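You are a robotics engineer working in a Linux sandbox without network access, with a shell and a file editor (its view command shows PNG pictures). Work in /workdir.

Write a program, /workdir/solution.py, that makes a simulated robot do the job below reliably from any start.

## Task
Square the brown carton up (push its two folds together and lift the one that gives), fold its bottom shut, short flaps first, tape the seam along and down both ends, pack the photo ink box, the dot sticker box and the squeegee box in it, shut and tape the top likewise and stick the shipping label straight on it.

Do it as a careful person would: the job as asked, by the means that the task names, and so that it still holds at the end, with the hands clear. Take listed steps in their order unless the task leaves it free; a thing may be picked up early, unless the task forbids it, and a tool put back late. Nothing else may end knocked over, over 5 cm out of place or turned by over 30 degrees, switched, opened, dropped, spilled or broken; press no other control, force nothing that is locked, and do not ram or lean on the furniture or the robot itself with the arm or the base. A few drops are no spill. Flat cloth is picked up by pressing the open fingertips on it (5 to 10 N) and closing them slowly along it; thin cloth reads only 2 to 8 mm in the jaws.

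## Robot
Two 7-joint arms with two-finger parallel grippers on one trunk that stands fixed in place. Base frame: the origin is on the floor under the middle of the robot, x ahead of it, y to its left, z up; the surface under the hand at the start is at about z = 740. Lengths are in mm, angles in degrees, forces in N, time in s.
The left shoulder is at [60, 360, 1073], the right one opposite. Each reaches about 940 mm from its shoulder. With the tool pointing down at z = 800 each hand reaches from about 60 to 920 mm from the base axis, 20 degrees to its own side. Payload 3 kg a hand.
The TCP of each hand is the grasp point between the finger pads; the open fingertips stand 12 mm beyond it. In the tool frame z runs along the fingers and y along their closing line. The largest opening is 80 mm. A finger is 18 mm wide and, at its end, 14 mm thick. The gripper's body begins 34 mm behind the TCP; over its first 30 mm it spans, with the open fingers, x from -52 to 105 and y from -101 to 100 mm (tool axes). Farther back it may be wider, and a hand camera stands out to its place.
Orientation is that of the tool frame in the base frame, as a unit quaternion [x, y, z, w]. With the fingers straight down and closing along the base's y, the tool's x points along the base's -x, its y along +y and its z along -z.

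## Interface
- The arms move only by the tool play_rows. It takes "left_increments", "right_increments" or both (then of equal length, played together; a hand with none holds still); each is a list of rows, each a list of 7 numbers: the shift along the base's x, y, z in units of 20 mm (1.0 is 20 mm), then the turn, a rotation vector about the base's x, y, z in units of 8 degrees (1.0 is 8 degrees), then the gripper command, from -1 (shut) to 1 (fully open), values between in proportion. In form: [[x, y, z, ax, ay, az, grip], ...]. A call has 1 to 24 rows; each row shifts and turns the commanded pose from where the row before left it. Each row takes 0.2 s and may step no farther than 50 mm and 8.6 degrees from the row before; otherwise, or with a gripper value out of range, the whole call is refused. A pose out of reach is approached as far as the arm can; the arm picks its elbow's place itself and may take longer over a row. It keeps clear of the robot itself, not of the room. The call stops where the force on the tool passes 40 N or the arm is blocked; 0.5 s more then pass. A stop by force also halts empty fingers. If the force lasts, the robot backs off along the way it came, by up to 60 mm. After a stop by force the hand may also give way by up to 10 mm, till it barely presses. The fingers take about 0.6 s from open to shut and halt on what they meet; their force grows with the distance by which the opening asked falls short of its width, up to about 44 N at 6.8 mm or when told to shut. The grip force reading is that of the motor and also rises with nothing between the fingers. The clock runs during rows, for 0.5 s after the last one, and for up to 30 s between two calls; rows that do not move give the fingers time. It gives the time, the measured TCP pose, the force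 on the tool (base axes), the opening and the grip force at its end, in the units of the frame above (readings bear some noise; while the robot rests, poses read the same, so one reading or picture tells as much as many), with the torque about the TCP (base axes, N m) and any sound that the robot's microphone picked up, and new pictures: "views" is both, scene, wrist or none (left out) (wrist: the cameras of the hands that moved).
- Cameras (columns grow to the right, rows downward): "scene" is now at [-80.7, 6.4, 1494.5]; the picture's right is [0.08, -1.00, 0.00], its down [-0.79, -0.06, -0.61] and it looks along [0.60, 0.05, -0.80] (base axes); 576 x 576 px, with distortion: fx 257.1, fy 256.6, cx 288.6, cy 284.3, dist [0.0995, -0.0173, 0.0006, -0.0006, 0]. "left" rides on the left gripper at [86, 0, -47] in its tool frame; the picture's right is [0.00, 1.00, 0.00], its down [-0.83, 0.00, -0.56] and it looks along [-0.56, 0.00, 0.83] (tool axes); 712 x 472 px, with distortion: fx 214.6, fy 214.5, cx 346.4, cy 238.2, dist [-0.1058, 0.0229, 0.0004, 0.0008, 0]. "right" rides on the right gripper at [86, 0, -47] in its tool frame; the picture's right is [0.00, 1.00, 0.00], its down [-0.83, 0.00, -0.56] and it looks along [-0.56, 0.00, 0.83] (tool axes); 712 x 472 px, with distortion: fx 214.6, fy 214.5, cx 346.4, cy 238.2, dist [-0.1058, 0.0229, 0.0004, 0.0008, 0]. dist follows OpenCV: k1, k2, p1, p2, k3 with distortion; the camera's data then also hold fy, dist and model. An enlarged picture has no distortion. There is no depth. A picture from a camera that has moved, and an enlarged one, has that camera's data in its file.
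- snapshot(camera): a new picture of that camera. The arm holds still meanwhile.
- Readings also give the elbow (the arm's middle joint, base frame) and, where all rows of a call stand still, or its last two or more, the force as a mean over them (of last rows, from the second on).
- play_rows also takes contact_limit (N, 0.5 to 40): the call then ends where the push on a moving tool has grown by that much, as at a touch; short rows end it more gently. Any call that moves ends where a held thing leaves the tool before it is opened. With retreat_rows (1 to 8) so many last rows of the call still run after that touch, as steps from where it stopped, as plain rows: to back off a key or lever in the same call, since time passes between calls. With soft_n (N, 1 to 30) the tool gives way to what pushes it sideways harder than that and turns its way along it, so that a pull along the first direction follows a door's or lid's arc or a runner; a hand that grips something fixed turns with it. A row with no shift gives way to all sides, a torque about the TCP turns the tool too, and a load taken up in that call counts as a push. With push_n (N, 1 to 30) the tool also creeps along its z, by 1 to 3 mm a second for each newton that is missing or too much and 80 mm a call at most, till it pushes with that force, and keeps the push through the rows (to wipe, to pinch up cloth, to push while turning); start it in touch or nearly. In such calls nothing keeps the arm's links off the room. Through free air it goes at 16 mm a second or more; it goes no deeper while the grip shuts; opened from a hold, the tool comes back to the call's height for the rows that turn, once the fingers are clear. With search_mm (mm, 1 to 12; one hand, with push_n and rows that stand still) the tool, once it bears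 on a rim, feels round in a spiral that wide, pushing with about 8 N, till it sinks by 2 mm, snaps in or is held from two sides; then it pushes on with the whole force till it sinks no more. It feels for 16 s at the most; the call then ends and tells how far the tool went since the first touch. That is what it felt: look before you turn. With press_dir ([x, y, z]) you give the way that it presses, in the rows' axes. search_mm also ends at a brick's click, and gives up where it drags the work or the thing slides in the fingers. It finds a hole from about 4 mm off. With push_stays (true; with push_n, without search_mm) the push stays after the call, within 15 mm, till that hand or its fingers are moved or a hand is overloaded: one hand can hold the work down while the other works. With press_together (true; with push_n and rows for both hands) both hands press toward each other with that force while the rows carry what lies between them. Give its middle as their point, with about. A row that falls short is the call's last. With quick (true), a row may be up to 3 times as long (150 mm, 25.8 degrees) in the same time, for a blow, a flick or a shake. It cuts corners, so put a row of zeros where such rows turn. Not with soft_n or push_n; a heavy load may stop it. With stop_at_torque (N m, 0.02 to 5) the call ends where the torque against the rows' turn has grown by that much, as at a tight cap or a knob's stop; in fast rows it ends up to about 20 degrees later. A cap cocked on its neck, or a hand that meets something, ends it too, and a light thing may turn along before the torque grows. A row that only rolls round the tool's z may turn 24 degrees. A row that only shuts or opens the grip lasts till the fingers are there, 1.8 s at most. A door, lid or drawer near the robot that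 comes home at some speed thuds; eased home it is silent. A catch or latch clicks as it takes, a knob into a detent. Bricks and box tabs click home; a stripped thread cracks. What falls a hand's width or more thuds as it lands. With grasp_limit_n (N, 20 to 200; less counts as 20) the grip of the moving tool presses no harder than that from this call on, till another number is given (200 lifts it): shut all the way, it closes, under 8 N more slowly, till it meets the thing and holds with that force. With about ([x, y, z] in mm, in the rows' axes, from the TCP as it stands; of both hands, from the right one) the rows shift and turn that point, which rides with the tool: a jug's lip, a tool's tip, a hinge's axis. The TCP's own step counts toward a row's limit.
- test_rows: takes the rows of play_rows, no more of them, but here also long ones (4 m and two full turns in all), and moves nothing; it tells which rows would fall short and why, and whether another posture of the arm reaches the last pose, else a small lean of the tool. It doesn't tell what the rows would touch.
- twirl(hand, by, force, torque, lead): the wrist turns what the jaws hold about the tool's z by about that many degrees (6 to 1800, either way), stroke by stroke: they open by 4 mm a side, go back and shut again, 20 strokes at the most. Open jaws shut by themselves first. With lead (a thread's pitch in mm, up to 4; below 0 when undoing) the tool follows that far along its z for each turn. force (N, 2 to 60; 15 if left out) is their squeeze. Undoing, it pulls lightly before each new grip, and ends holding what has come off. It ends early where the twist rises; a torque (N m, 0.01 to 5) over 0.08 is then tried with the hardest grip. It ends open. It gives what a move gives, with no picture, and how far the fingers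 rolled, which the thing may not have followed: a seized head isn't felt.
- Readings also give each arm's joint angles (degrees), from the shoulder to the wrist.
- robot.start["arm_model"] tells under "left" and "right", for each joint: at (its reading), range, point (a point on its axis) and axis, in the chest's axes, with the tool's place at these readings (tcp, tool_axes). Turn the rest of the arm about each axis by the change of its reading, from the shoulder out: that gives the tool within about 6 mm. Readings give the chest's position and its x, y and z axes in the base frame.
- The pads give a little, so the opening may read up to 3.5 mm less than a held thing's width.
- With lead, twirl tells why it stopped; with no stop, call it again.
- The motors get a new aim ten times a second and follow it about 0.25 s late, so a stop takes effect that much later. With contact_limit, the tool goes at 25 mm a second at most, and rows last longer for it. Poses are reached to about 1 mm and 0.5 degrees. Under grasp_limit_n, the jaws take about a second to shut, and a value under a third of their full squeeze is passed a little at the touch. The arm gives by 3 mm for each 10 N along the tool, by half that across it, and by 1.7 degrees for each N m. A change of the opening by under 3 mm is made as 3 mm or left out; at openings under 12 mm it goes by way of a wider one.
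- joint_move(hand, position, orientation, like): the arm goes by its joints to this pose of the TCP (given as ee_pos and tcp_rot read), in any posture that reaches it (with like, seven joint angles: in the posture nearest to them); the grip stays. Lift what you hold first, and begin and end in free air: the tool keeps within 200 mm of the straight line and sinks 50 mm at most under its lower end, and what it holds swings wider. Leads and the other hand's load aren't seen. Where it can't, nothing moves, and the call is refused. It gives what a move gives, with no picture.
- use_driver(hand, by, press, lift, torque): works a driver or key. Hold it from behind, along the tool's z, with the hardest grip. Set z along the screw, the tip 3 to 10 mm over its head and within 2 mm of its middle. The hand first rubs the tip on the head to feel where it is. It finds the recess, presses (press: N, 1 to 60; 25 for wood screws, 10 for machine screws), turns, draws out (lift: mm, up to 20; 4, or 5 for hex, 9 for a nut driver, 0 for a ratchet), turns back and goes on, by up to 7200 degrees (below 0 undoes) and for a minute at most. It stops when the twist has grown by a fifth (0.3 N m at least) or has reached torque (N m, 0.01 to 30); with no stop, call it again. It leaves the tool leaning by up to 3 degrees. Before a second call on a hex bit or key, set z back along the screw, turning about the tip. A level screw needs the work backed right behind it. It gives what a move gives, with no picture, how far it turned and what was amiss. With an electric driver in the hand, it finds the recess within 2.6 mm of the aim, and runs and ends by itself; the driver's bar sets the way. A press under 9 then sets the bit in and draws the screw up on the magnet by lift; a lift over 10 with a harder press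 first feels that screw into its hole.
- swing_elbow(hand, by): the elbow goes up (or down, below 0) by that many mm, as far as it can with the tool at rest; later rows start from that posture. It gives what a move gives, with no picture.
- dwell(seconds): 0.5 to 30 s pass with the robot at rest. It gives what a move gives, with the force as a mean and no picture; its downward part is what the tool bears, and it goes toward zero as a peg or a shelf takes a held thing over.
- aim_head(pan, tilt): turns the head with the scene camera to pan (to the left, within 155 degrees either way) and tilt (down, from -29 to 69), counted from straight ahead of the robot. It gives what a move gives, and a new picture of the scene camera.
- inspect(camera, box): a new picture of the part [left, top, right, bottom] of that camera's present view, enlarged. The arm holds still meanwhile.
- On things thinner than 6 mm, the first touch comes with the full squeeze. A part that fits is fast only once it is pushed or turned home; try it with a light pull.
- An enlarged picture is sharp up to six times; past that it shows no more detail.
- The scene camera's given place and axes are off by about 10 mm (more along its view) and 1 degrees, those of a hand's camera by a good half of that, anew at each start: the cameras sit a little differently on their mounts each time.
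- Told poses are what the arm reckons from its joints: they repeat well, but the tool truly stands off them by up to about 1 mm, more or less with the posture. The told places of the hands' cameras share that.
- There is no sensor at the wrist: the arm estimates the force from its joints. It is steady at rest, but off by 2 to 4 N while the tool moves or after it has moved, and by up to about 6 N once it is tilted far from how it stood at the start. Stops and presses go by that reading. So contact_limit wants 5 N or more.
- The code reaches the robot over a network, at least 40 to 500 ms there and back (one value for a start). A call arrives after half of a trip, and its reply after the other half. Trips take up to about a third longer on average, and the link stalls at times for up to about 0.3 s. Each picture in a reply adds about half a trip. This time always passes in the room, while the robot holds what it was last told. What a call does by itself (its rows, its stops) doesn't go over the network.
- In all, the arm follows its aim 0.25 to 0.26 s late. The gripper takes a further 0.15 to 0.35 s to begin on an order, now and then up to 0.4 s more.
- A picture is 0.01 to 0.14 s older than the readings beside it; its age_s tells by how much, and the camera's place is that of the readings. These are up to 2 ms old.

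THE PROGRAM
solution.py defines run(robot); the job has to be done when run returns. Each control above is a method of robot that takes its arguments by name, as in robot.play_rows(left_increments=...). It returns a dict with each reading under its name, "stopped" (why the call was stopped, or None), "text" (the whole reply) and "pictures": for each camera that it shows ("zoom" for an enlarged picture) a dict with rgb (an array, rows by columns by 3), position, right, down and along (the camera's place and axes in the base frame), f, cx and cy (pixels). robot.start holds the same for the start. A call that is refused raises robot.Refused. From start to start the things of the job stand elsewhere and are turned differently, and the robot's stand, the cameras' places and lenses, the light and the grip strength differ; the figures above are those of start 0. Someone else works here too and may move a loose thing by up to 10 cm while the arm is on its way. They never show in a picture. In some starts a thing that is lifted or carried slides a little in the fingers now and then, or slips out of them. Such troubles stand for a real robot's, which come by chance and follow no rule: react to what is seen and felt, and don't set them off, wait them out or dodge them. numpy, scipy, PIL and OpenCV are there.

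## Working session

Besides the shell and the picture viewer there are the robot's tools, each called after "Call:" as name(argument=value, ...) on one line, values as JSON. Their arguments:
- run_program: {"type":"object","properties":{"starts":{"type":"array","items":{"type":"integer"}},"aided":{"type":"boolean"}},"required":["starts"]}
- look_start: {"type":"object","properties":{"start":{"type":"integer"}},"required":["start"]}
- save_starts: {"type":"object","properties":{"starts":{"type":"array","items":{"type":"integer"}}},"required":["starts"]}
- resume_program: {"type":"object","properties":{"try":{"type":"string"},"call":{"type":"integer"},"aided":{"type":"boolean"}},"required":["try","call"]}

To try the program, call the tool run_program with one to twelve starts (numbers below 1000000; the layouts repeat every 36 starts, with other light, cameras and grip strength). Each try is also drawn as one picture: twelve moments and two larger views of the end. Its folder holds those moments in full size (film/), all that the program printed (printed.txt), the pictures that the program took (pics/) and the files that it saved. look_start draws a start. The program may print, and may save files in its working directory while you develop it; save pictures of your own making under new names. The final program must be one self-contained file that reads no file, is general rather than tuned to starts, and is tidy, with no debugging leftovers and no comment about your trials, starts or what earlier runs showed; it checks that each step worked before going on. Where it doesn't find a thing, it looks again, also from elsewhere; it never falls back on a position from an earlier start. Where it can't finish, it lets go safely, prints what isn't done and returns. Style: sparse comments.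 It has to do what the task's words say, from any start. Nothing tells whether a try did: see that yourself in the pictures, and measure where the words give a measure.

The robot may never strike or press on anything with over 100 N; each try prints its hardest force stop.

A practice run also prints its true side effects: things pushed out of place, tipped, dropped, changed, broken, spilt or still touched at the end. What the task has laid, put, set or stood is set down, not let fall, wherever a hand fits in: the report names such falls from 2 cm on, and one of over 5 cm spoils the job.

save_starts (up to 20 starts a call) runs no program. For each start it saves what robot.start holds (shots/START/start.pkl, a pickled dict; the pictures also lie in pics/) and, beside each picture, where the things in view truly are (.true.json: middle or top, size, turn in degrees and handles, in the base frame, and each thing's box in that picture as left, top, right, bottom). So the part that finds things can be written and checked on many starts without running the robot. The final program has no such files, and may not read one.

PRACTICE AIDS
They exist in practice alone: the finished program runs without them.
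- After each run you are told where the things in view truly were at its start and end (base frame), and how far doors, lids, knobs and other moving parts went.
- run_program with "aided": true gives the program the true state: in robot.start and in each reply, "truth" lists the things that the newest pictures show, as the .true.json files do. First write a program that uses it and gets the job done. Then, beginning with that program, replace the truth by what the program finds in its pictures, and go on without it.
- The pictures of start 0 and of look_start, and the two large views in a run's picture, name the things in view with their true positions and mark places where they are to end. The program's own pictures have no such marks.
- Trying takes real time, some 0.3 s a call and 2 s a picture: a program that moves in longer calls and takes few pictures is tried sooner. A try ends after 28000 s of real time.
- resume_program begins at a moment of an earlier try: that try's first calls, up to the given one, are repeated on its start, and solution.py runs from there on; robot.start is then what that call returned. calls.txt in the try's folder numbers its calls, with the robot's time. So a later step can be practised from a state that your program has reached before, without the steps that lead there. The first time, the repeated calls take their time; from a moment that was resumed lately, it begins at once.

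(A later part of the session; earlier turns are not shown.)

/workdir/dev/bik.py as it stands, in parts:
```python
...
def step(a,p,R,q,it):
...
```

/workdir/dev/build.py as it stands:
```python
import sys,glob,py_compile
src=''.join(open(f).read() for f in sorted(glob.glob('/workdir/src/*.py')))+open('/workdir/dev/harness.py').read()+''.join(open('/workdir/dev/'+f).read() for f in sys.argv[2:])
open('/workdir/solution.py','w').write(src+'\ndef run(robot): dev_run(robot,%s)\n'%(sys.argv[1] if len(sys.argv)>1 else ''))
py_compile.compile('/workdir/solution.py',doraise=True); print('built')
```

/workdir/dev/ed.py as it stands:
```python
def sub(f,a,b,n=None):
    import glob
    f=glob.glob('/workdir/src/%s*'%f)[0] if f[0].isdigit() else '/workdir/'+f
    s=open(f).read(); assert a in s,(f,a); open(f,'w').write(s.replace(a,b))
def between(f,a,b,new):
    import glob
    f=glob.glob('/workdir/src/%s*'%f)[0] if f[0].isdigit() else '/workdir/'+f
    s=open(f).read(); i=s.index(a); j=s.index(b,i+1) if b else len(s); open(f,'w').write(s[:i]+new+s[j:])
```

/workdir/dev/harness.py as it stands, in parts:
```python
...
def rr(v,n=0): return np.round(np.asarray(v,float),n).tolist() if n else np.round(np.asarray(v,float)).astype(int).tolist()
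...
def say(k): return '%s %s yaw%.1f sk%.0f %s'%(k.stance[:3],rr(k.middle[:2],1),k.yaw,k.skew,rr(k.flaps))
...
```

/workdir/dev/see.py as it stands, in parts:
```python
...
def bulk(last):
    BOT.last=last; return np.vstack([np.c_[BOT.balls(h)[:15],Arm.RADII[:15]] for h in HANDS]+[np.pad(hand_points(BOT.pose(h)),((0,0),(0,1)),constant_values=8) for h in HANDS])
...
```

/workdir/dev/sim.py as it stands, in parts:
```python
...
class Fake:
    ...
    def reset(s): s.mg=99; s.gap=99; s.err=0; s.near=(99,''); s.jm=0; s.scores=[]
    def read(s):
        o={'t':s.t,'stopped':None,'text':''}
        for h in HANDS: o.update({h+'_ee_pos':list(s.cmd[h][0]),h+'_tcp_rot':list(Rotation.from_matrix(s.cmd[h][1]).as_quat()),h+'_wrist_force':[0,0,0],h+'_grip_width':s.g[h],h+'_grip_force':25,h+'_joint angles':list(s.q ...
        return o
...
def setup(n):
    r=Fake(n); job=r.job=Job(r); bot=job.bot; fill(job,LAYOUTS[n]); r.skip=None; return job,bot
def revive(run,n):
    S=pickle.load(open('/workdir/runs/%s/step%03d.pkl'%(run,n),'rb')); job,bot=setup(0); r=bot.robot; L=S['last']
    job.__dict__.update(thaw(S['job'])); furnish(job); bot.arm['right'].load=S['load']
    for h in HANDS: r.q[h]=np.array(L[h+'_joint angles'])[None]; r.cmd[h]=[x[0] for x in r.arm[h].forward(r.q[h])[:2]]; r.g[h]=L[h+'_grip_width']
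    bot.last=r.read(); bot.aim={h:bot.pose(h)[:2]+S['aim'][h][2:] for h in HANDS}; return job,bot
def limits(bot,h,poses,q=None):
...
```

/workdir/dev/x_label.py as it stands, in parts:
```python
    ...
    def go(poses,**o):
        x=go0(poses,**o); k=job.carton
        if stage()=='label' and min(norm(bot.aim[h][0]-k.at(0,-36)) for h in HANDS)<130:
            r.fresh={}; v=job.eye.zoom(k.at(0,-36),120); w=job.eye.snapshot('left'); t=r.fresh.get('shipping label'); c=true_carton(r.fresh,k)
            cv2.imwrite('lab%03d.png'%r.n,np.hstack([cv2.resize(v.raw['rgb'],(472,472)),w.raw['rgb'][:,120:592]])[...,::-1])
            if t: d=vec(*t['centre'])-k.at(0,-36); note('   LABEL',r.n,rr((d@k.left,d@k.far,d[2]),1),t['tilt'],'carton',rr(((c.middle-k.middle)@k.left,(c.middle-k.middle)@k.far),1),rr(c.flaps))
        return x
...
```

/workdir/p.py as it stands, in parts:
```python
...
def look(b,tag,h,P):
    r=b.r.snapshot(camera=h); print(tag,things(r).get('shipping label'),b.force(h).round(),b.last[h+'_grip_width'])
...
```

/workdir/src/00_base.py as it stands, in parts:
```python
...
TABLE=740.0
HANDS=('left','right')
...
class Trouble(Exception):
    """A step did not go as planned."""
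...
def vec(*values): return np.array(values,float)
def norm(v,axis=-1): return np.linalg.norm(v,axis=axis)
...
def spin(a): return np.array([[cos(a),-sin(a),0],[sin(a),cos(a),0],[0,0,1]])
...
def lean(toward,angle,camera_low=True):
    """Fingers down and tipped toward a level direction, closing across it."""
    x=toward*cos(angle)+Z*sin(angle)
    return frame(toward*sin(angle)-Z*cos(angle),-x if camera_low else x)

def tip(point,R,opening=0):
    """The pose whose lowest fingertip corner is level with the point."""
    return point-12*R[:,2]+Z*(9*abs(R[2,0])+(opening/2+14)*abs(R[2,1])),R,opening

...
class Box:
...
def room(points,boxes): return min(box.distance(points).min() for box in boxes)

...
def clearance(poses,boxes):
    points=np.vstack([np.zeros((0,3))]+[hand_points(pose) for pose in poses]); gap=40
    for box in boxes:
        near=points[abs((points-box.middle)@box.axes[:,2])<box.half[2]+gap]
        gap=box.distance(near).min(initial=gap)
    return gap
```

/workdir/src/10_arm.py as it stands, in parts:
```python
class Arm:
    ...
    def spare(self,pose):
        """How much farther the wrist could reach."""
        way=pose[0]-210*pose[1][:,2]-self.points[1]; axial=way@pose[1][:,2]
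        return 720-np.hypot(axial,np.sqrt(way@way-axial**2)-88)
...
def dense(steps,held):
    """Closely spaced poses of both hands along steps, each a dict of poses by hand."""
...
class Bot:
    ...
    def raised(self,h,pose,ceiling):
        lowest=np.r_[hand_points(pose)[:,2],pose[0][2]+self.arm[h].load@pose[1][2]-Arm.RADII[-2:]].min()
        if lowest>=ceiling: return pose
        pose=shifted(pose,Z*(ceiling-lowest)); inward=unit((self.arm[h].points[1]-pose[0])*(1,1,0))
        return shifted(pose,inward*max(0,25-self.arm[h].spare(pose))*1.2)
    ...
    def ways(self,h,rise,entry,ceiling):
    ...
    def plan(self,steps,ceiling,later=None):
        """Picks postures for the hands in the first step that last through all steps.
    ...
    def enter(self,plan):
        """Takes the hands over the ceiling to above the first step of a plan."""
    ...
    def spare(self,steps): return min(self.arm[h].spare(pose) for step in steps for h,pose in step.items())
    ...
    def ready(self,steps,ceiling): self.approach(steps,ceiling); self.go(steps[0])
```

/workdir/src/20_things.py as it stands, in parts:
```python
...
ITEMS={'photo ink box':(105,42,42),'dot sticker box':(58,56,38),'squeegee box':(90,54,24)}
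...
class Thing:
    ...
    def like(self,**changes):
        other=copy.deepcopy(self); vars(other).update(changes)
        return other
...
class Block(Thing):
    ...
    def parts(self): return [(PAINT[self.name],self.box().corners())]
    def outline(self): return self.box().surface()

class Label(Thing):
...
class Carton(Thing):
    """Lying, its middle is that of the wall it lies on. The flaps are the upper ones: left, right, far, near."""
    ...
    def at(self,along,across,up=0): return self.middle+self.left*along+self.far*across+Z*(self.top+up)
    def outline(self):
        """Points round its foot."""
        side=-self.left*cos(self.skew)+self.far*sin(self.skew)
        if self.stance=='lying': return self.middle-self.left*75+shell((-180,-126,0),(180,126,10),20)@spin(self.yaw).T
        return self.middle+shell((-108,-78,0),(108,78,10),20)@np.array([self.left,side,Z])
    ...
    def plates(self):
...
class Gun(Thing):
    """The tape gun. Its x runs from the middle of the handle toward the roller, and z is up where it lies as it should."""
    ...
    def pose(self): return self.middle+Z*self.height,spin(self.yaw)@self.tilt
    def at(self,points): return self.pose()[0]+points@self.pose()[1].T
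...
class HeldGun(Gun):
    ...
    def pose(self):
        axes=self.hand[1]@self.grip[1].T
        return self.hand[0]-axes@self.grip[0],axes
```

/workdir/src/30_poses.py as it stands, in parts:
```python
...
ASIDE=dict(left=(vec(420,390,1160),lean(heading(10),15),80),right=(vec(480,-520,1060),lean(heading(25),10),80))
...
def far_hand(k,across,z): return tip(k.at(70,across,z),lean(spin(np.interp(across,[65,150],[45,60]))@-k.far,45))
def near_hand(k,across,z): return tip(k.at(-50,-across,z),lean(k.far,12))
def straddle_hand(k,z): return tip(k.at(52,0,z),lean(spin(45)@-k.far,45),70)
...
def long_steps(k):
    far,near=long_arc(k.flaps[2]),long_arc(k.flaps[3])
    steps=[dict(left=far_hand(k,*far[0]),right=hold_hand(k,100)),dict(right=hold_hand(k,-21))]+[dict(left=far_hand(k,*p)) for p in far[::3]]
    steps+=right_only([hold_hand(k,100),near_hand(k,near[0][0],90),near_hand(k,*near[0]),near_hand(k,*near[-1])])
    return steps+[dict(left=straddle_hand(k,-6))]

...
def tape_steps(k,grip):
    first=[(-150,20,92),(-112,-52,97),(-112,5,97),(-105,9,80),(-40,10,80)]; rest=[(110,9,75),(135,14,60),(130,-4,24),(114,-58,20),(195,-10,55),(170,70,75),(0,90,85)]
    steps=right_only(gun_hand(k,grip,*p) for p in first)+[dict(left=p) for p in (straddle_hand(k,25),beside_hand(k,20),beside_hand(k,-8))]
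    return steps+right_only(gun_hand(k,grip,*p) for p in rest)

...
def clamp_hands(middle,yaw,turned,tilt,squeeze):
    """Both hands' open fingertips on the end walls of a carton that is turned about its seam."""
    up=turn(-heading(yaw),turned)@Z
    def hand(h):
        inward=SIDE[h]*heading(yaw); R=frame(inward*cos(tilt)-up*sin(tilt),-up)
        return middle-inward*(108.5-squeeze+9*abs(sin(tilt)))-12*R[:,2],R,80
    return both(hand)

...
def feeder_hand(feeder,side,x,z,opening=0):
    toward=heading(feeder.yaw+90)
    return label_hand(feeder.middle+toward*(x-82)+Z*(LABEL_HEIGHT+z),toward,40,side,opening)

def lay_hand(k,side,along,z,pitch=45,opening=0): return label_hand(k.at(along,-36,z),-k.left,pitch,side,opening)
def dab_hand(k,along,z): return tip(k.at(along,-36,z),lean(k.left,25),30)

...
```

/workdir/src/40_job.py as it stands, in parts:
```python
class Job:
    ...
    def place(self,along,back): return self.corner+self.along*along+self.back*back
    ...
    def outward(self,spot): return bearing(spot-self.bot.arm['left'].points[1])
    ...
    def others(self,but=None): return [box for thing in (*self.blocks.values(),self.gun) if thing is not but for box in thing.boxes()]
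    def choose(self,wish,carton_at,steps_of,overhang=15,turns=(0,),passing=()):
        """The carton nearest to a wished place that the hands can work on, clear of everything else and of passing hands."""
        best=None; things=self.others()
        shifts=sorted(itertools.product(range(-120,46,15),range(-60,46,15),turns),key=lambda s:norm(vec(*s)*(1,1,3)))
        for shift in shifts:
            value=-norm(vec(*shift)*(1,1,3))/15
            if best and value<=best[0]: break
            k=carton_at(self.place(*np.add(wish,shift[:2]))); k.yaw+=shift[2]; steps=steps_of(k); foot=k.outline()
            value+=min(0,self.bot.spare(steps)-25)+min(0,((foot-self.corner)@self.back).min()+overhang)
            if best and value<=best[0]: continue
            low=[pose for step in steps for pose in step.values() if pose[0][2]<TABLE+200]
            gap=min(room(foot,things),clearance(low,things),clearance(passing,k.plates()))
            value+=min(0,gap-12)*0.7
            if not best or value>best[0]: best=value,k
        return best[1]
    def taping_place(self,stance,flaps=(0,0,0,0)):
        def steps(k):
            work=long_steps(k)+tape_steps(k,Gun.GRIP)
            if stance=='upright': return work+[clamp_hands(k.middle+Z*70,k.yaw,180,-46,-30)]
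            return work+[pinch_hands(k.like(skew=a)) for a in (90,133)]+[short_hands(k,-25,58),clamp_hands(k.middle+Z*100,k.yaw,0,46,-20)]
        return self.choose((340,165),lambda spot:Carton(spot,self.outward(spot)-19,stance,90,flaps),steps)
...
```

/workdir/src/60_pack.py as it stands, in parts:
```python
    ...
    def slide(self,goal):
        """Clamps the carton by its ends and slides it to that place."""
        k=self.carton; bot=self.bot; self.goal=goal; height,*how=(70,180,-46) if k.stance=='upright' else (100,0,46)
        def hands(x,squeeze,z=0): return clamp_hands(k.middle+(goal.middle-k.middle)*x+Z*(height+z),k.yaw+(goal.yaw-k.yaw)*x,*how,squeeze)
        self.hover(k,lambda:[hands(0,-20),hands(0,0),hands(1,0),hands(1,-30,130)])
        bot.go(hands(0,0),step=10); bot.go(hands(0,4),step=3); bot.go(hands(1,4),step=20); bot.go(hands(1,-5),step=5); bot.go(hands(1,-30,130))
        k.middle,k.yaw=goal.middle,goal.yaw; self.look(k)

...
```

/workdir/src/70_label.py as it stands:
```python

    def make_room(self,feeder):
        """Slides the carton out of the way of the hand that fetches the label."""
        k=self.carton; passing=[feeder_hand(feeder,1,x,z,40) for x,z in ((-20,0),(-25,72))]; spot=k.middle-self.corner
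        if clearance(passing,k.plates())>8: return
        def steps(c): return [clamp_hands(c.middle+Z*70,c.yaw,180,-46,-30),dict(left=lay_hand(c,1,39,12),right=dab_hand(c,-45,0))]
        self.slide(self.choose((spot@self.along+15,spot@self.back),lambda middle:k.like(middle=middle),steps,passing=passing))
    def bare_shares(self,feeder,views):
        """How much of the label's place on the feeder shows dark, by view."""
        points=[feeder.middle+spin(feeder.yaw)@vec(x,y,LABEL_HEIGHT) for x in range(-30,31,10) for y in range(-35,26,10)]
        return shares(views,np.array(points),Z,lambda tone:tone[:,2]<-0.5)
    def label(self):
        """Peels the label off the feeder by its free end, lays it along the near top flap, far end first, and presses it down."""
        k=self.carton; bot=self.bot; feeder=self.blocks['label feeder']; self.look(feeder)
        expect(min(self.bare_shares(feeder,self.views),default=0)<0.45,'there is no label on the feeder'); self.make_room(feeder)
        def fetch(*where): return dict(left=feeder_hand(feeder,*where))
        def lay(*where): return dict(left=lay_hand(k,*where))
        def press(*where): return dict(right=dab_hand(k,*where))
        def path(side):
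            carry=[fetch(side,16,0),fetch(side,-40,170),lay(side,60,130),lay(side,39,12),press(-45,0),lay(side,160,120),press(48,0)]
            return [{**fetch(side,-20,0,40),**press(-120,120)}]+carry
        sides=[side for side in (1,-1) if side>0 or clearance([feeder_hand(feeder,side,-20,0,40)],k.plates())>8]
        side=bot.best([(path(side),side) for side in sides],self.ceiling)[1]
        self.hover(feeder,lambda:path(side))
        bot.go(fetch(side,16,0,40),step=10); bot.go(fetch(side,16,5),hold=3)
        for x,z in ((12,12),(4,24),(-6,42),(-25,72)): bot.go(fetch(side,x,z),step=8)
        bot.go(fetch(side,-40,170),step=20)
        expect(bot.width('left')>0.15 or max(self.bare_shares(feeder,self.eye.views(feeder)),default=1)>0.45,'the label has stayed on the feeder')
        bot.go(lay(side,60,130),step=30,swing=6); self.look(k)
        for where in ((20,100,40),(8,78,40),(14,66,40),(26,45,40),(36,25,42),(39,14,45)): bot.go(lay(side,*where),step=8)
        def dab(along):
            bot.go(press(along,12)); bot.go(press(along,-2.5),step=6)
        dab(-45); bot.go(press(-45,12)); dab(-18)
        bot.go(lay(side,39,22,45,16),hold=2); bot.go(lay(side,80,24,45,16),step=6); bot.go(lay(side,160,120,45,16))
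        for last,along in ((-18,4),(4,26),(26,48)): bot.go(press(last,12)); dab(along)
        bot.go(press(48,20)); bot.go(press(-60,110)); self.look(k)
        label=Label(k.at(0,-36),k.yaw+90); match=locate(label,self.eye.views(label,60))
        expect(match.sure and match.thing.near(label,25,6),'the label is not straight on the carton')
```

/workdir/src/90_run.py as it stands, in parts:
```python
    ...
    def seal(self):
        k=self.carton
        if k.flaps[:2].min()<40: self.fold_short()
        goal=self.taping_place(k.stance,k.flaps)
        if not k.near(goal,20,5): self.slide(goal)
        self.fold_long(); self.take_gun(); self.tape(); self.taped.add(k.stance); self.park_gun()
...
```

```bash
cd /workdir && cat src/60_pack.py
```

```text
    def flip(self):
        """Clamps the carton by its ends and turns it over onto the packing place."""
        k=self.carton; bot=self.bot; goal=self.goal=self.packing_place()
        def yaw(): return k.yaw+(k.skew-90)/2
        def before(squeeze): return clamp_hands(k.middle+Z*100,yaw(),0,46,squeeze)
        def after(squeeze,z=0): return clamp_hands(goal.middle+Z*(85+z),goal.yaw,180,-36,squeeze)
        def carry(mid,mid_yaw,way):
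            steps=[clamp_hands(k.middle+(mid-k.middle)*x*x+Z*(100+110*x),yaw()+(mid_yaw-yaw())*x,0,46-10*x,6) for x in ease(10)]
            steps+=[clamp_hands(mid+Z*210,mid_yaw,way*180*x,36-66*x,6) for x in ease(27)]
            return steps+[clamp_hands(goal.middle+(mid-goal.middle)*x*x+Z*(94+116*x),goal.yaw+(mid_yaw-goal.yaw)*x,180,6*x-36,6) for x in 1-ease(11)]
        def path(how): return [before(-20),before(0)]+carry(*how)[::3]+[after(0),after(-40,120)]
        mids=[(k.middle+goal.middle)/2+vec(x,0,0) for x in (0,-50)]
        ways=[(mid,self.outward(mid)+a,way) for a,way in ((-37,1),(-25,1),(-50,1),(-37,-1),(-25,-1),(-12,1),(-12,-1)) for mid in mids]
        how=bot.best(((path(how),how) for how in ways),self.ceiling)[1]
        self.hover(k,lambda:path(how))
        bot.go(before(0),step=10); bot.go(before(6),step=3); bot.play(carry(*how))
        bot.go(after(4),step=3); bot.go(after(-5),step=5); bot.go(after(-30,30)); bot.go(after(-40,120))
        self.carton=goal; self.look(goal)

    def flare(self):
        """Bends all four top flaps outward, opposite ones together, so that a hand gets down to the floor."""
        k=self.carton; bot=self.bot
        for long in (0,1):
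            def hands(*args): return flare_hands(k,long,*args)
            pair=slice(2*long,2*long+2)
            if k.flaps[pair].max()<-45: continue
            self.hover(k,lambda:[hands(-8,40),hands(-8),hands(60),hands(118),hands(43,100)])
            bot.go(hands(-8),step=25)
            bot.play([hands(a) for a in 126*ease(14)-8]); bot.play([hands(a) for a in 118-75*ease(7)]); bot.go(hands(43,100))
            k.flaps[pair]=-62
            if long: bot.go(dict(left=shifted(bot.aim['left'],k.left*150+Z*30)))
        bot.ready([dict(left=ASIDE['left'])],self.ceiling); self.look(k)
        expect(k.flaps.max()<-45,'a top flap still stands')

    def slide(self,goal):
        """Clamps the carton by its ends and slides it to that place."""
        k=self.carton; bot=self.bot; self.goal=goal; height,*how=(70,180,-46) if k.stance=='upright' else (100,0,46)
        def hands(x,squeeze,z=0): return clamp_hands(k.middle+(goal.middle-k.middle)*x+Z*(height+z),k.yaw+(goal.yaw-k.yaw)*x,*how,squeeze)
        self.hover(k,lambda:[hands(0,-20),hands(0,0),hands(1,0),hands(1,-30,130)])
        bot.go(hands(0,0),step=10); bot.go(hands(0,4),step=3); bot.go(hands(1,4),step=20); bot.go(hands(1,-5),step=5); bot.go(hands(1,-30,130))
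        k.middle,k.yaw=goal.middle,goal.yaw; self.look(k)

    def way_out(self,grasp,things,away):
        """The slant of the way out of a grasp that has the most room, and that room."""
        ways=[]; floor=hand_points(grasp)[-len(PALM):,2].min()-TABLE
        for slant in (0*Z,unit(away)*0.6,-grasp[1][:,2]*(1,1,0)):
            gap=clearance([lifted(grasp,slant,z) for z in (0,22,50,85,120)],things)
            ways.append((min(gap,floor,12),slant))
            if gap>=12 or gap<0 and clearance([grasp],things)<0: break
        return max(ways,key=lambda way:way[0])
    def grasps(self,h,block,hows,k,things,room=4,spare=10):
        """(room, how, way out) for those ways of taking a box that fit, given as (turn, tilt, offset, roll, camera low)."""
        found=[]; things=things+k.plates()+self.bot.room
        for how in hows:
            grasp=block_hand(block,*how); reach=self.bot.arm[h].spare(grasp)
            if reach>spare:
                gap,out=self.way_out(grasp,things,block.middle-k.middle)
                if gap>room: found.append((gap+min(reach,25)/2-how[1]/20-abs(how[2])/10-abs(how[3])/3,how,out))
        found.sort(key=lambda x:-x[0]); tried=max(self.troubles-1,0)%max(len(found),1)
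        return found[tried:]+found[:tried]
    def packing_grasps(self,block,k,things,*margins):
        turns=range(0,360,90 if block.size[0]<65 else 180)
        return self.grasps('right',block,[(a,tilt,offset,0,False) for a in turns for tilt,offset in ((14,5),(22,12))],k,things,*margins)
    def moving_grasps(self,block,things):
        hows=list(itertools.product((0,180),(0,15,30,42),(0,-20,20) if block.size[0]>65 else (0,),(0,-10,10),(False,True)))
        return sorted([(*grasp,h) for h in HANDS for grasp in self.grasps(h,block,hows,self.carton,things)],key=lambda x:-x[0])
    def pick(self,h,block,how,out,onward):
        def path():
            grasp=block_hand(block,*how)
            return [{h:pose} for pose in (lifted(grasp,out,70),lifted(grasp,out,26),grasp,lifted(grasp,out,22,0),lifted(grasp,out,110,0))]
        bot=self.bot; moved=f'the {block.name} has moved'
        bot.approach(path()+onward,self.ceiling); expect(self.stays(block),moved)
        bot.go(path()[0]); expect(self.stays(block),moved); steps=path()
        bot.go(steps[1]); self.close_in(steps[2]); bot.grip(h,0)
        expect(abs(bot.width(h)-block.size[1 if squared(how[0])%180==0 else 0])<6,f'the {block.name} is not in the fingers')
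        self.held=h,shifted(steps[2][h],0,0)
        for step in steps[3+(not out.any()):]: bot.go(step,step=30)
    def set_down(self,h,pose,slack=18):
        bot=self.bot; bot.go({h:shifted(pose,Z*(slack+17))},step=30); bot.go({h:shifted(pose,-Z*2)},step=10,contact_limit=7)
        expect(bot.pose(h)[0][2]-pose[0][2]<slack,'something is in the way of the box')
        bot.grip(h,min(80,bot.width(h)+14)); self.held=None; bot.go({h:shifted(bot.aim[h],Z*60)},step=20)

    def spots(self,block,k):
        """Places near a box from which it can be packed into this carton, clear of the work on the carton."""
        things=self.others(block); feet=np.vstack([c.outline() for c in (k,self.carton,self.taping_place('upright'))])
        places=[self.place(along,back) for along in range(50,531,20) for back in range(60,421,20)]
        for middle,angle in itertools.product(sorted(places,key=lambda p:norm(p-block.middle)),(90,65,115)):
            there=block.like(middle=middle,yaw=k.yaw+angle)
            if there.box().distance(feet).min()<42 or room(there.outline(),things)<30: continue
            if self.packing_grasps(there,k,things,10,28): yield there
    def restage(self,block,k):
        """Brings a box to a place from which it can be packed, with either hand."""
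        bot=self.bot; things=self.others(block); grasps=self.moving_grasps(block,things)
        spots=list(itertools.islice(self.spots(block,k),0,24,4)) if grasps else []; things+=self.carton.plates()+bot.room
        def choices():
            for (_,how,out,h),there,half_turn in itertools.product(grasps[:10],spots,(0,180)):
                put=shifted(block_hand(there,squared(how[0])+half_turn,how[1],how[2],0,how[4]),0,0); grasp=block_hand(block,*how)
                onward=[{h:p} for p in (bot.raised(h,grasp,self.ceiling),bot.raised(h,put,self.ceiling),put)]
                if bot.arm[h].spare(put)>10 and clearance([shifted(put,Z*z,80) for z in (0,50,100)],things)>5:
                    yield [{**ASIDE,h:lifted(grasp,out,70)},{h:grasp}]+onward,(h,how,out,onward,there)
        plan,choice=bot.best(itertools.islice(choices(),24),self.ceiling)
        if not plan or plan.score<3:
            touches=[block.middle+Z*block.size[2]+heading(block.yaw)*x*(block.size[0]/2-18) for x in (0,-1,1)]
            return self.tow(block,touches,self.place(330,230),90)
        h,how,out,onward,there=choice; bot.ready([{OTHER[h]:ASIDE[OTHER[h]]}],self.ceiling); self.pick(h,block,how,out,onward)
        bot.go({h:shifted(onward[0][h],0,0)}); bot.go(onward[1],step=35); self.set_down(h,onward[2][h]); bot.go({h:shifted(onward[1][h],0,80)})
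        block.middle,block.yaw=there.middle,there.yaw; self.look(block)
    def tidy(self):
        """While the carton is still flat, moves those boxes that could not be packed from where they lie."""
        for _ in range(7):
            k=self.packing_place().like(flaps=vec(*[-62]*4))
            awkward=[b for b in map(self.blocks.get,ITEMS) if not self.packing_grasps(b,k,self.others(b),6,16)]
            if not awkward: return
            self.restage(awkward[-1],k)

    def pack(self,name):
        """The ink box goes to the left end, tipped so that the hand stays in the middle; the others are stacked beside it."""
        k=self.carton; bot=self.bot; block=self.blocks[name]
        along,roll,base=(60,24,2*CARD) if name=='photo ink box' else (0,0,CARD+self.packed.get('dot sticker box',0))
        def put(how):
            width,height=block.size[1:]; tipped=turn(k.far,roll); R=tipped@lean(k.far,how[1],False)
            middle=k.middle+k.left*along+Z*(base+width/2*sin(roll)+height/2*cos(roll))
            return middle+tipped@(Z*(height/2-14)+k.far*how[2])-12*R[:,2],R,0
        def choices():
            grasps=self.packing_grasps(block,k,self.others(block))
            for through,(_,how,out) in itertools.product((True,False),grasps):
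                grasp=block_hand(block,*how); onward=right_only([shifted(lifted(grasp,out,110,0),Z*60),shifted(put(how),Z*170),put(how)]*through)
                yield right_only([lifted(grasp,out,70),grasp])+onward,(how,out,onward)
        for moves in range(3):
            bot.ready([dict(left=ASIDE['left'])],self.ceiling); self.look(block)
            plan,choice=bot.best(choices(),self.ceiling)
            if plan and plan.score>3 and (moves or self.troubles<3): break
            self.restage(block,k)
        else: raise Trouble(f'the {name} is out of reach')
        how=choice[0]; self.pick('right',block,*choice)
        bot.approach(right_only([shifted(put(how),Z*170),put(how)]),self.ceiling+10); self.look(k)
        bot.go(dict(right=shifted(put(how),Z*150))); self.set_down('right',put(how),98-base-block.size[2])
        bot.go(dict(right=shifted(put(how),Z*170,80)))
        expect(self.shows_inside(name,[self.eye.snapshot('right')]),f'the {name} does not show in the carton')
        self.packed[name]=self.blocks.pop(name).size[2]
    def shows_inside(self,name,views):
        rim=np.array([self.carton.at(along,across) for along in (-100,100) for across in (-70,70)])
        return self.carton.stance=='upright' and any(area_within(view,PAINT[name],rim)>100 for view in views)
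```

```bash
cd /workdir && export OMP_NUM_THREADS=1 OPENBLAS_NUM_THREADS=1 && grep '^==' runs/080_start182/dev.txt | head -13 | cut -c1-110; sed -n '336,340p' runs/080_start182/dev.txt | cut -c1-220; cat > /tmp/a.py <<'E'
LIB=1; exec(open('/workdir/dev/sim.py').read())
job,bot=revive('080_start182',382); k=job.carton; print(say(k),rr(job.corner), say(job.taping_place('upright',k.flaps)))
def test(k):
    steps=long_steps(k); entry={h:bot.raised(h,steps[0][h],job.ceiling) for h in HANDS}; P=dense([entry]+steps,bot.aim); T=dense(tape_steps(k,Gun.GRIP),{h:P[h][-1] for h in HANDS})
    pl=bot.plan(steps,job.ceiling,tape_steps(k,Gun.GRIP))
    print(say(k),'score %.0f'%pl.score,[round(w.score) for w in pl.ways.values()],'|R',limits(bot,'right',P['right']),'|L',limits(bot,'left',P['left']),'|T',limits(bot,'right',T['right']),'spare %.0f'%bot.spare(steps))
test(k)
for d,a in (((0,0),5),((0,0),10),((15,0),0),((0,15),0),((20,20),0)): test(k.like(middle=k.middle+vec(*d,0),yaw=k.yaw+a))
test(job.taping_place('upright',k.flaps))
E
python3 /tmp/a.py
```

```text
== survey call 18 real 175 lyi [532.8, -261.9] yaw-36.5 sk2 [0, 0, 0, 0]
== drag call 32 real 274 lyi [542.2, -310.5] yaw-50.7 sk2 [0, 0, 0, 0]
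== tidy call 32 real 275 lyi [542.2, -310.5] yaw-50.7 sk2 [0, 0, 0, 0]
== open_up call 52 real 417 lyi [587.0, -367.3] yaw-50.8 sk31 [0, 0, 0, 0]
== stand call 68 real 511 inv [580.1, -327.7] yaw-51.8 sk42 [0, 0, -1, -1]
== square call 85 real 621 inv [531.3, -253.9] yaw-71.5 sk91 [-2, -2, 2, -1]
== fold_short call 96 real 687 inv [531.5, -253.0] yaw-71.6 sk90 [65, 65, 2, 0]
== fold_long call 123 real 883 inv [533.9, -249.6] yaw-69.1 sk88 [90, 90, 92, 90]
== take_gun call 139 real 1004 inv [533.9, -249.6] yaw-69.1 sk88 [90, 90, 92, 90]
== tape call 163 real 1187 inv [533.9, -249.6] yaw-69.1 sk88 [90, 90, 92, 90]
== park_gun call 171 real 1210 inv [533.9, -249.6] yaw-69.1 sk88 [90, 90, 92, 90]
== check_tape call 177 real 1225 inv [535.4, -251.6] yaw-67.4 sk87 [90, 90, 90, 90]
== flip call 195 real 1289 upr [579.1, -366.1] yaw-60.8 sk92 [0, -1, 1, 3]
   plan 20 ('left', 'right') l:j20 r:j25
372 join t680 fold_long:983 l[418, 79, 952] e[-0.2, -0.1, 0.4] F[1, 4, 0] M[-0.09, -0.11, -0.21] w79.6 q[-2, -11, 47, 153, -95, 33, -40]  
373 join t683 fold_long:983 l[420, 390, 1160] e[-0.2, -0.3, 0.0] F[1, 2, 0] M[-0.05, 0.0, 0.04] w79.6 q[31, -52, -27, 149, -28, 68, 29]  
374 join t686 fold_long:983 r[480, -520, 1060] e[-0.4, -0.4, 0.1] F[-3, 1, -1] M[-0.08, -0.26, -0.21] w80.0 q[14, -24, -36, 143, -9, 50, -40]  
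   plan -50 ('left', 'right') l:j-8 r:g-50
upr [518.1, -261.4] yaw-74.5 sk92 [65, 65, -63, -59] [205, -162, 740] upr [519.7, -263.5] yaw-72.6 sk90 [65, 65, -63, -59]
upr [518.1, -261.4] yaw-74.5 sk92 [65, 65, -63, -59] score -50 [-6, -50] |R err:-50@67% q4:0@67% |L  |T q4:13@39% q5:13@4% q6:23@0% spare 73
upr [518.1, -261.4] yaw-69.5 sk92 [65, 65, -63, -59] score -50 [12, -50] |R err:-50@67% q4:0@67% q2:0@77% |L  |T q5:11@4% q4:13@41% q6:17@0% spare 99
upr [518.1, -261.4] yaw-64.5 sk92 [65, 65, -63, -59] score 4 [20, 4] |R q4:2@74% q2:11@70% |L  |T q4:10@46% q6:12@0% q5:17@4% spare 125
upr [533.1, -261.4] yaw-74.5 sk92 [65, 65, -63, -59] score 4 [6, 4] |R q4:0@74% q2:12@70% |L  |T q4:14@39% pole:15@63% q5:20@4% spare 60
upr [518.1, -246.4] yaw-74.5 sk92 [65, 65, -63, -59] score -50 [-3, -50] |R err:-50@67% q4:0@67% |L  |T q4:13@39% pole:17@63% q5:18@4% spare 80
upr [538.1, -241.4] yaw-74.5 sk92 [65, 65, -63, -59] score 4 [4, 4] |R q4:1@74% q2:11@70% |L  |T q5:12@4% q4:18@39% pole:23@63% spare 65
upr [519.7, -263.5] yaw-72.6 sk90 [65, 65, -63, -59] score -50 [0, -50] |R err:-50@67% q4:0@67% q2:25@74% |L  |T q4:13@41% q5:14@4% q6:20@0% spare 81
```

```bash
cd /workdir && export OMP_NUM_THREADS=1 OPENBLAS_NUM_THREADS=1 && cat > /tmp/a.py <<'E'
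LIB=1; exec(open('/workdir/dev/sim.py').read())
def near(arm,pose): return norm(pose[0]-210*pose[1][:,2]-arm.points[1])
def one(n):
    job,bot=setup(n); k=job.taping_place('upright',(65,65,-62,-62)); job.carton=k; steps=long_steps(k); out=[]
    for d,a in (((0,0),0),((-7,-4),-3),((7,4),3)):
        c=k.like(middle=k.middle+vec(*d,0),yaw=k.yaw+a); steps=long_steps(c); pl=bot.plan(steps,job.ceiling,tape_steps(c,Gun.GRIP))
        out.append('%.0f,%.0f,%.0f'%(pl.score,*[w.score for w in pl.ways.values()]))
    steps=long_steps(k); dmin={h:min(near(bot.arm[h],s[h]) for s in steps if h in s) for h in HANDS}
    w=k.middle-job.corner
    return '%d %s at%d,%d %s %d near%d,%d spare%d %s'%(n,rr(job.corner[:2]),w@job.along,w@job.back,rr(k.middle[:2]),k.yaw,*dmin.values(),bot.spare(steps+tape_steps(k,Gun.GRIP)),' '.join(out))
from multiprocessing import Pool
for o in Pool(2).map(one,range(36),1): print(o)
E
time python3 /tmp/a.py
```

```text
0 [205, -23] at340,165 [562, -147] -64 near620,342 spare92 7,8,7 12,14,12 10,13,10
1 [205, -165] at295,165 [530, -257] -71 near679,286 spare33 1,1,4 -50,-13,-50 6,6,6
2 [205, -165] at294,150 [520, -267] -72 near682,273 spare31 -50,-0,-50 -50,-15,-50 4,6,4
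3 [240, 83] at340,165 [597, -41] -55 near579,422 spare133 20,20,21 19,20,19 20,21,22
4 [240, -59] at340,165 [597, -182] -64 near668,371 spare45 18,18,19 10,11,10 19,19,19
5 [205, -94] at340,165 [562, -218] -68 near670,325 spare43 12,15,12 9,9,9 14,17,14
6 [311, 12] at340,165 [668, -112] -56 near674,468 spare39 16,16,22 13,13,22 19,19,22
7 [205, -23] at340,165 [562, -147] -64 near620,342 spare92 14,14,15 12,18,12 17,18,17
8 [205, -94] at340,165 [562, -218] -68 near670,325 spare43 12,15,12 9,9,9 14,16,14
9 [346, -23] at310,120 [650, -158] -60 near689,435 spare24 12,12,22 8,8,21 17,17,22
10 [240, 12] at340,165 [597, -112] -60 near621,392 spare91 16,19,16 20,20,20 18,20,18
11 [240, -129] at294,134 [544, -243] -70 near677,302 spare35 4,4,4 5,7,5 10,10,10
12 [276, -94] at310,165 [612, -197] -64 near687,384 spare25 13,13,15 8,8,12 17,18,17
13 [205, -94] at340,165 [562, -218] -68 near669,325 spare43 12,15,12 9,10,9 6,6,7
14 [276, -23] at340,165 [633, -147] -60 near669,419 spare43 18,18,21 14,14,18 19,19,22
15 [205, -23] at340,165 [562, -147] -64 near620,342 spare92 14,14,14 12,17,12 17,20,17
16 [205, -23] at355,150 [562, -168] -65 near635,336 spare78 14,14,14 11,13,11 9,9,9
17 [205, -23] at340,165 [562, -147] -64 near620,342 spare92 7,9,7 12,17,12 14,14,15
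18 [240, 12] at340,165 [597, -112] -60 near621,392 spare91 16,19,16 19,20,19 18,20,18
19 [240, 12] at340,165 [597, -112] -60 near621,392 spare91 16,19,16 20,20,20 18,20,18
20 [311, -129] at265,165 [615, -200] -64 near692,387 spare21 12,12,15 7,7,13 15,15,18
21 [276, -94] at310,135 [590, -218] -66 near688,357 spare25 10,10,10 7,7,7 17,17,18
22 [205, -94] at340,134 [541, -239] -70 near672,299 spare40 7,10,7 4,9,4 4,5,4
23 [276, -94] at310,165 [612, -197] -64 near688,384 spare25 13,13,15 8,8,12 17,18,17
24 [311, -59] at309,150 [636, -172] -61 near688,416 spare25 13,13,20 8,8,18 17,17,22
25 [276, -94] at310,165 [612, -197] -64 near687,384 spare25 13,13,15 8,8,12 17,18,17
26 [240, -129] at310,180 [587, -221] -66 near688,352 spare24 9,10,9 7,7,7 18,18,18
27 [240, -59] at340,165 [597, -182] -64 near668,371 spare45 17,17,17 10,11,10 19,19,19
28 [276, -94] at310,150 [601, -207] -65 near687,370 spare25 12,13,12 8,8,10 15,15,15
29 [240, -59] at340,165 [597, -182] -64 near668,371 spare45 17,17,17 14,14,14 19,19,19
30 [240, -129] at310,210 [608, -200] -64 near687,379 spare25 13,13,14 8,8,11 16,16,16
31 [276, -94] at310,165 [612, -197] -64 near687,384 spare25 13,13,15 8,8,12 17,18,17
32 [240, -129] at309,180 [587, -221] -66 near688,352 spare24 9,10,9 7,7,7 18,18,18
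33 [240, -129] at310,150 [566, -243] -69 near690,326 spare22 12,13,12 4,6,4 14,15,14
34 [276, -94] at310,165 [612, -197] -64 near687,384 spare25 13,13,15 8,8,12 17,18,17
35 [205, 47] at340,165 [562, -76] -59 near574,369 spare138 19,20,19 17,19,17 20,21,21
real	1m44.003s
user	3m19.923s
sys	0m1.221s
```

```bash
cd /workdir && export OMP_NUM_THREADS=1 OPENBLAS_NUM_THREADS=1 && cat > /tmp/a.py <<'E'
LIB=1; exec(open('/workdir/dev/sim.py').read())
def near(arm,pose): return norm(pose[0]-210*pose[1][:,2]-arm.points[1])
for n in (1,2,11,22,33):
    job,bot=setup(n)
    for x in ITEMS: del job.blocks[x]
    f=job.blocks['label feeder']; w=f.middle-job.corner; print(n,'feeder',rr((w@job.along,w@job.back)),f.yaw)
    for back in (150,165,180,195,210):
        row=[]
        for along in (265,280,295,310,325,340,355):
            spot=job.place(along,back); k=Carton(spot,job.outward(spot)-19,'upright',90,(65,65,-62,-62)); steps=long_steps(k)+tape_steps(k,Gun.GRIP)+[clamp_hands(k.middle+Z*70,k.yaw,180,-46,-30)]
            low=[pose for step in steps for pose in step.values() if pose[0][2]<TABLE+200]
            row.append('%3d/%3d/%3d'%(min(near(bot.arm['right'],s['right']) for s in steps if 'right' in s),bot.spare(steps),min(room(k.outline(),job.others()),clearance(low,job.others()))))
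        print(back,*row)
E
time python3 /tmp/a.py
```

```text
1 feeder [118, 392] -45.0
150 251/ 59/ 12 262/ 45/ 13 273/ 31/ 13 285/ 17/ 16 297/  3/ 26 310/-11/ 35 322/-25/ 39
165 264/ 62/ 11 274/ 47/ 12 286/ 33/ 13 297/ 19/ 14 309/  5/ 19 321/ -9/ 28 333/-23/ 29
180 277/ 63/  4 287/ 49/  4 298/ 35/ 12 309/ 21/ 13 321/  6/ 15 333/ -7/ 18 345/-21/ 18
195 291/ 65/ -3 301/ 51/  0 311/ 36/  6 322/ 22/  7 333/  8/  7 345/ -6/  7 357/-20/  8
210 304/ 66/ -7 314/ 52/ -2 324/ 38/  1 335/ 23/  1 346/  9/  1 357/ -4/  1 369/-19/  1
2 feeder [130, 380] -26.0
150 251/ 59/ 10 262/ 45/ 10 273/ 31/ 13 285/ 17/ 13 297/  2/ 13 310/-11/ 17 322/-25/ 27
165 264/ 61/  4 275/ 47/  7 286/ 33/ 11 297/ 19/  9 309/  4/ 10 321/ -9/ 13 333/-23/ 19
180 277/ 63/ -3 287/ 49/  0 298/ 35/  2 309/ 20/  4 321/  6/  1 333/ -7/  6 345/-22/ 10
195 291/ 65/ -7 301/ 51/ -7 311/ 36/ -3 322/ 22/ -1 333/  8/  1 345/ -6/  1 357/-20/  1
210 304/ 66/ -8 314/ 52/ -8 324/ 37/ -8 335/ 23/ -3 346/  9/  0 357/ -5/  1 369/-19/  1
11 feeder [119, 342] -54.0
150 295/ 65/ -3 305/ 51/  2 315/ 37/  4 326/ 22/  3 337/  8/  1 349/ -5/  1 360/-20/  8
165 309/ 66/ -7 318/ 52/ -2 329/ 38/  0 339/ 24/  1 350/  9/  1 361/ -4/  1 373/-19/  4
180 323/ 67/ -8 332/ 53/-11 342/ 39/ -2 352/ 24/  1 363/ 10/  1 374/ -3/  1 384/-18/  1
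195 337/ 68/-11 346/ 54/-11 356/ 39/ -6 366/ 25/  1 376/ 11/  1 387/ -3/  1 395/-17/  1
210 351/ 68/-11 360/ 54/-11 369/ 40/ -7 379/ 25/  0 389/ 11/  1 400/ -3/  1 406/-17/  1
22 feeder [115, 350] -49.0
150 266/113/ -3 274/ 98/  5 283/ 84/ 10 292/ 70/ 10 302/ 56/  9 312/ 41/  8 323/ 27/ 10
165 280/114/ -5 288/100/  0 297/ 85/  1 306/ 71/  1 315/ 57/  1 325/ 43/  1 336/ 28/  5
180 295/115/ -7 303/101/ -2 311/ 86/ -2 320/ 72/  1 329/ 58/  1 339/ 43/  1 349/ 29/  1
195 309/115/-10 317/101/-11 325/ 87/ -2 334/ 73/  1 343/ 58/  1 352/ 44/  1 362/ 30/  1
210 324/116/-11 332/102/-11 340/ 87/ -6 348/ 73/  0 357/ 59/  1 366/ 44/  1 376/ 30/  1
33 feeder [119, 392] -45.0
150 295/ 65/ 11 305/ 51/ 13 315/ 37/ 13 326/ 22/ 17 337/  8/ 22 349/ -5/ 30 361/-20/ 40
165 309/ 66/ 10 318/ 52/ 11 329/ 38/ 13 339/ 23/ 13 350/  9/ 16 361/ -4/ 25 373/-19/ 34
180 323/ 67/  3 332/ 53/ 11 342/ 39/ 12 352/ 24/ 13 363/ 10/ 14 374/ -3/ 20 384/-18/ 29
195 337/ 68/  1 346/ 54/  1 356/ 39/  4 366/ 25/ 13 376/ 11/ 14 387/ -3/ 16 395/-17/ 19
210 351/ 68/ -6 360/ 54/ -5 369/ 40/  2 379/ 25/  9 389/ 11/  9 400/ -3/  9 406/-17/  9
real	0m3.261s
user	0m3.042s
sys	0m0.123s
```

```bash
cd /workdir && export OMP_NUM_THREADS=1 OPENBLAS_NUM_THREADS=1 && python3 - <<'E'
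exec(open('dev/ed.py').read())
sub('30',"def near_hand(k,across,z): return tip(k.at(-50,-across,z),lean(k.far,12))","def near_hand(k,across,z): return tip(k.at(-50,-across,z),lean(k.far,np.interp(across,[135,170],[12,2])))")
sub('30',"def dab_hand(k,along,z): return tip(k.at(along,-36,z),lean(k.left,25),30)","def dab_hand(k,along,z): return tip(k.at(along+8,-36,z),lean(k.left,25),30)")
sub('90',"k.near(goal,20,5)","k.near(goal,14,4)")
sub('60',"k.yaw+(goal.yaw-k.yaw)*x,*how,squeeze)","k.yaw+k.skew-90+(goal.yaw-k.yaw)*x,*how,squeeze)")
sub('20',"    def outline(self):\n        \"\"\"Points round its foot.","    def bulk(self): return Box(self.middle+Z*self.top/2,spin(self.yaw),(110,80,self.top/2))\n    def outline(self):\n        \"\"\"Points round its foot.")
sub('40',"clearance(passing,k.plates()))","clearance(passing,[k.bulk()]))")
between('70',"    def make_room","    def bare_shares",'''    def make_room(self,feeder):
        """Slides the carton out of the way of the hand that fetches the label."""
        k=self.carton; passing=[feeder_hand(feeder,1,x,z,40) for x,z in ((-20,0),(16,0),(-25,72))]
        def steps(c): return [clamp_hands(c.middle+Z*70,c.yaw,180,-46,-30),dict(left=lay_hand(c,1,39,12),right=dab_hand(c,-42,0))]
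        for _ in range(3):
            if clearance(passing,[k.bulk()])>8: return
            spot=k.middle-self.corner
            self.slide(self.choose((spot@self.along+50,spot@self.back),lambda middle:k.like(middle=middle),steps,passing=passing))
        raise Trouble('the carton is in the way of the label')
''')
sub('70',"press(-45,0),lay(side,160,120),press(48,0)]","press(-42,0),lay(side,160,120),press(42,0)]")
sub('70',"40)],k.plates())>8]","40)],[k.bulk()])>8]")
between('70',"        def dab(along):","        label=Label(",'''        bot.go(press(-28,12)); bot.go(press(-28,-4),step=6)
        bot.go(lay(side,39,22,45,16),hold=2); bot.go(lay(side,80,24,45,16),step=6); bot.go(lay(side,160,120,45,16))
        for last,along in zip((-28,-10,8,26,42),(-10,8,26,42,-43)):
            bot.go(press(last,12)); bot.go(press(along,12)); bot.go(press(along,-4),step=6)
        bot.go(press(-43,20)); bot.go(press(-68,110)); self.look(k)
''')
E
cat > /tmp/a.py <<'E'
LIB=1; exec(open('/workdir/dev/sim.py').read())
def one(n):
    job,bot=setup(n); r=bot.robot
    for x in ITEMS: del job.blocks[x]
    k=job.taping_place('upright',(65,65,-62,-62)); job.carton=k; out=[]
    for d,a in (((0,0),0),((-7,-4),-3),((7,4),3)):
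        c=k.like(middle=k.middle+vec(*d,0),yaw=k.yaw+a); steps=long_steps(c); pl=bot.plan(steps,job.ceiling,tape_steps(c,Gun.GRIP))
        out.append('%.0f'%pl.score)
    k.flaps[:]=90; k.middle=k.middle+vec(-8,3,0); k.yaw+=4; a=k.middle; enter=bot.enter
    def loud(plan): r.scores.append('%.0f'%plan.score); plan.score=max(plan.score,0); enter(plan)
    bot.enter=loud; bot.ready([ASIDE],job.ceiling); r.reset(); r.skip='label feeder'; job.bare_shares=lambda *a:[]
    try: job.label()
    except Trouble as t: out.append(str(t))
    return '%d %s slid%s [%s m%.0f g%.0f e%.0f]'%(n,' '.join(out),rr(((k.middle-a)@job.along,(k.middle-a)@job.back)),' '.join(r.scores),r.mg,r.gap,r.err)
from multiprocessing import Pool
print('; '.join(Pool(2).map(one,range(36),1)))
E
time python3 /tmp/a.py
```

```text
0 19 17 13 slid[0, 0] [20 m28 g24 e0]; 1 10 4 4 slid[0, 0] [18 m18 g24 e0]; 2 7 4 6 slid[80, 0] [20 20 m22 g24 e0]; 3 20 20 20 slid[0, 0] [20 m27 g24 e0]; 4 17 14 19 slid[0, 0] [17 m17 g24 e0]; 5 16 14 18 slid[0, 0] [18 m19 g24 e0]; 6 16 13 19 slid[0, 0] [16 m16 g24 e0]; 7 19 17 20 slid[0, 0] [20 m30 g24 e0]; 8 17 14 18 slid[0, 0] [20 m30 g24 e0]; 9 16 13 19 slid[0, 0] [20 m31 g24 e0]; 10 20 19 20 slid[0, 0] [20 m29 g24 e0]; 11 12 10 15 slid[0, 0] [20 m30 g24 e0]; 12 13 8 18 slid[0, 0] [18 m18 g24 e0]; 13 16 14 18 slid[0, 0] [19 m19 g24 e0]; 14 18 14 19 slid[0, 0] [17 m17 g24 e0]; 15 19 17 20 slid[0, 0] [20 m29 g24 e0]; 16 18 16 20 slid[0, 0] [19 m18 g24 e0]; 17 19 17 14 slid[0, 0] [20 m30 g24 e0]; 18 20 19 20 slid[0, 0] [20 m29 g24 e0]; 19 20 19 20 slid[0, 0] [20 m28 g24 e0]; 20 16 12 18 slid[50, 0] [16 18 m16 g24 e0]; 21 13 7 17 slid[0, 0] [20 m28 g24 e0]; 22 12 10 14 slid[0, 0] [20 m30 g24 e0]; 23 13 8 18 slid[0, 0] [18 m31 g24 e0]; 24 13 8 17 slid[50, 0] [17 18 m17 g24 e0]; 25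 13 8 18 slid[0, 0] [16 m16 g24 e0]; 26 13 7 16 slid[95, -30] [16 20 m16 g24 e0]; 27 17 14 19 slid[0, 0] [17 m17 g24 e0]; 28 13 8 17 slid[50, 0] [17 20 m17 g24 e0]; 29 17 14 19 slid[0, 0] [20 m31 g24 e0]; 30 13 7 16 slid[0, 0] [18 m18 g24 e0]; 31 13 8 18 slid[0, 0] [18 m18 g24 e0]; 32 13 7 16 slid[50, 0] [16 20 m16 g24 e0]; 33 13 7 16 slid[0, 0] [20 m26 g24 e0]; 34 13 8 18 slid[50, 0] [17 20 m17 g24 e0]; 35 17 20 19 slid[0, 0] [18 m20 g24 e0]
real	4m19.872s
user	8m21.113s
sys	0m1.737s
```

```bash
cd /workdir && python3 dev/build.py
```

```text
built
```

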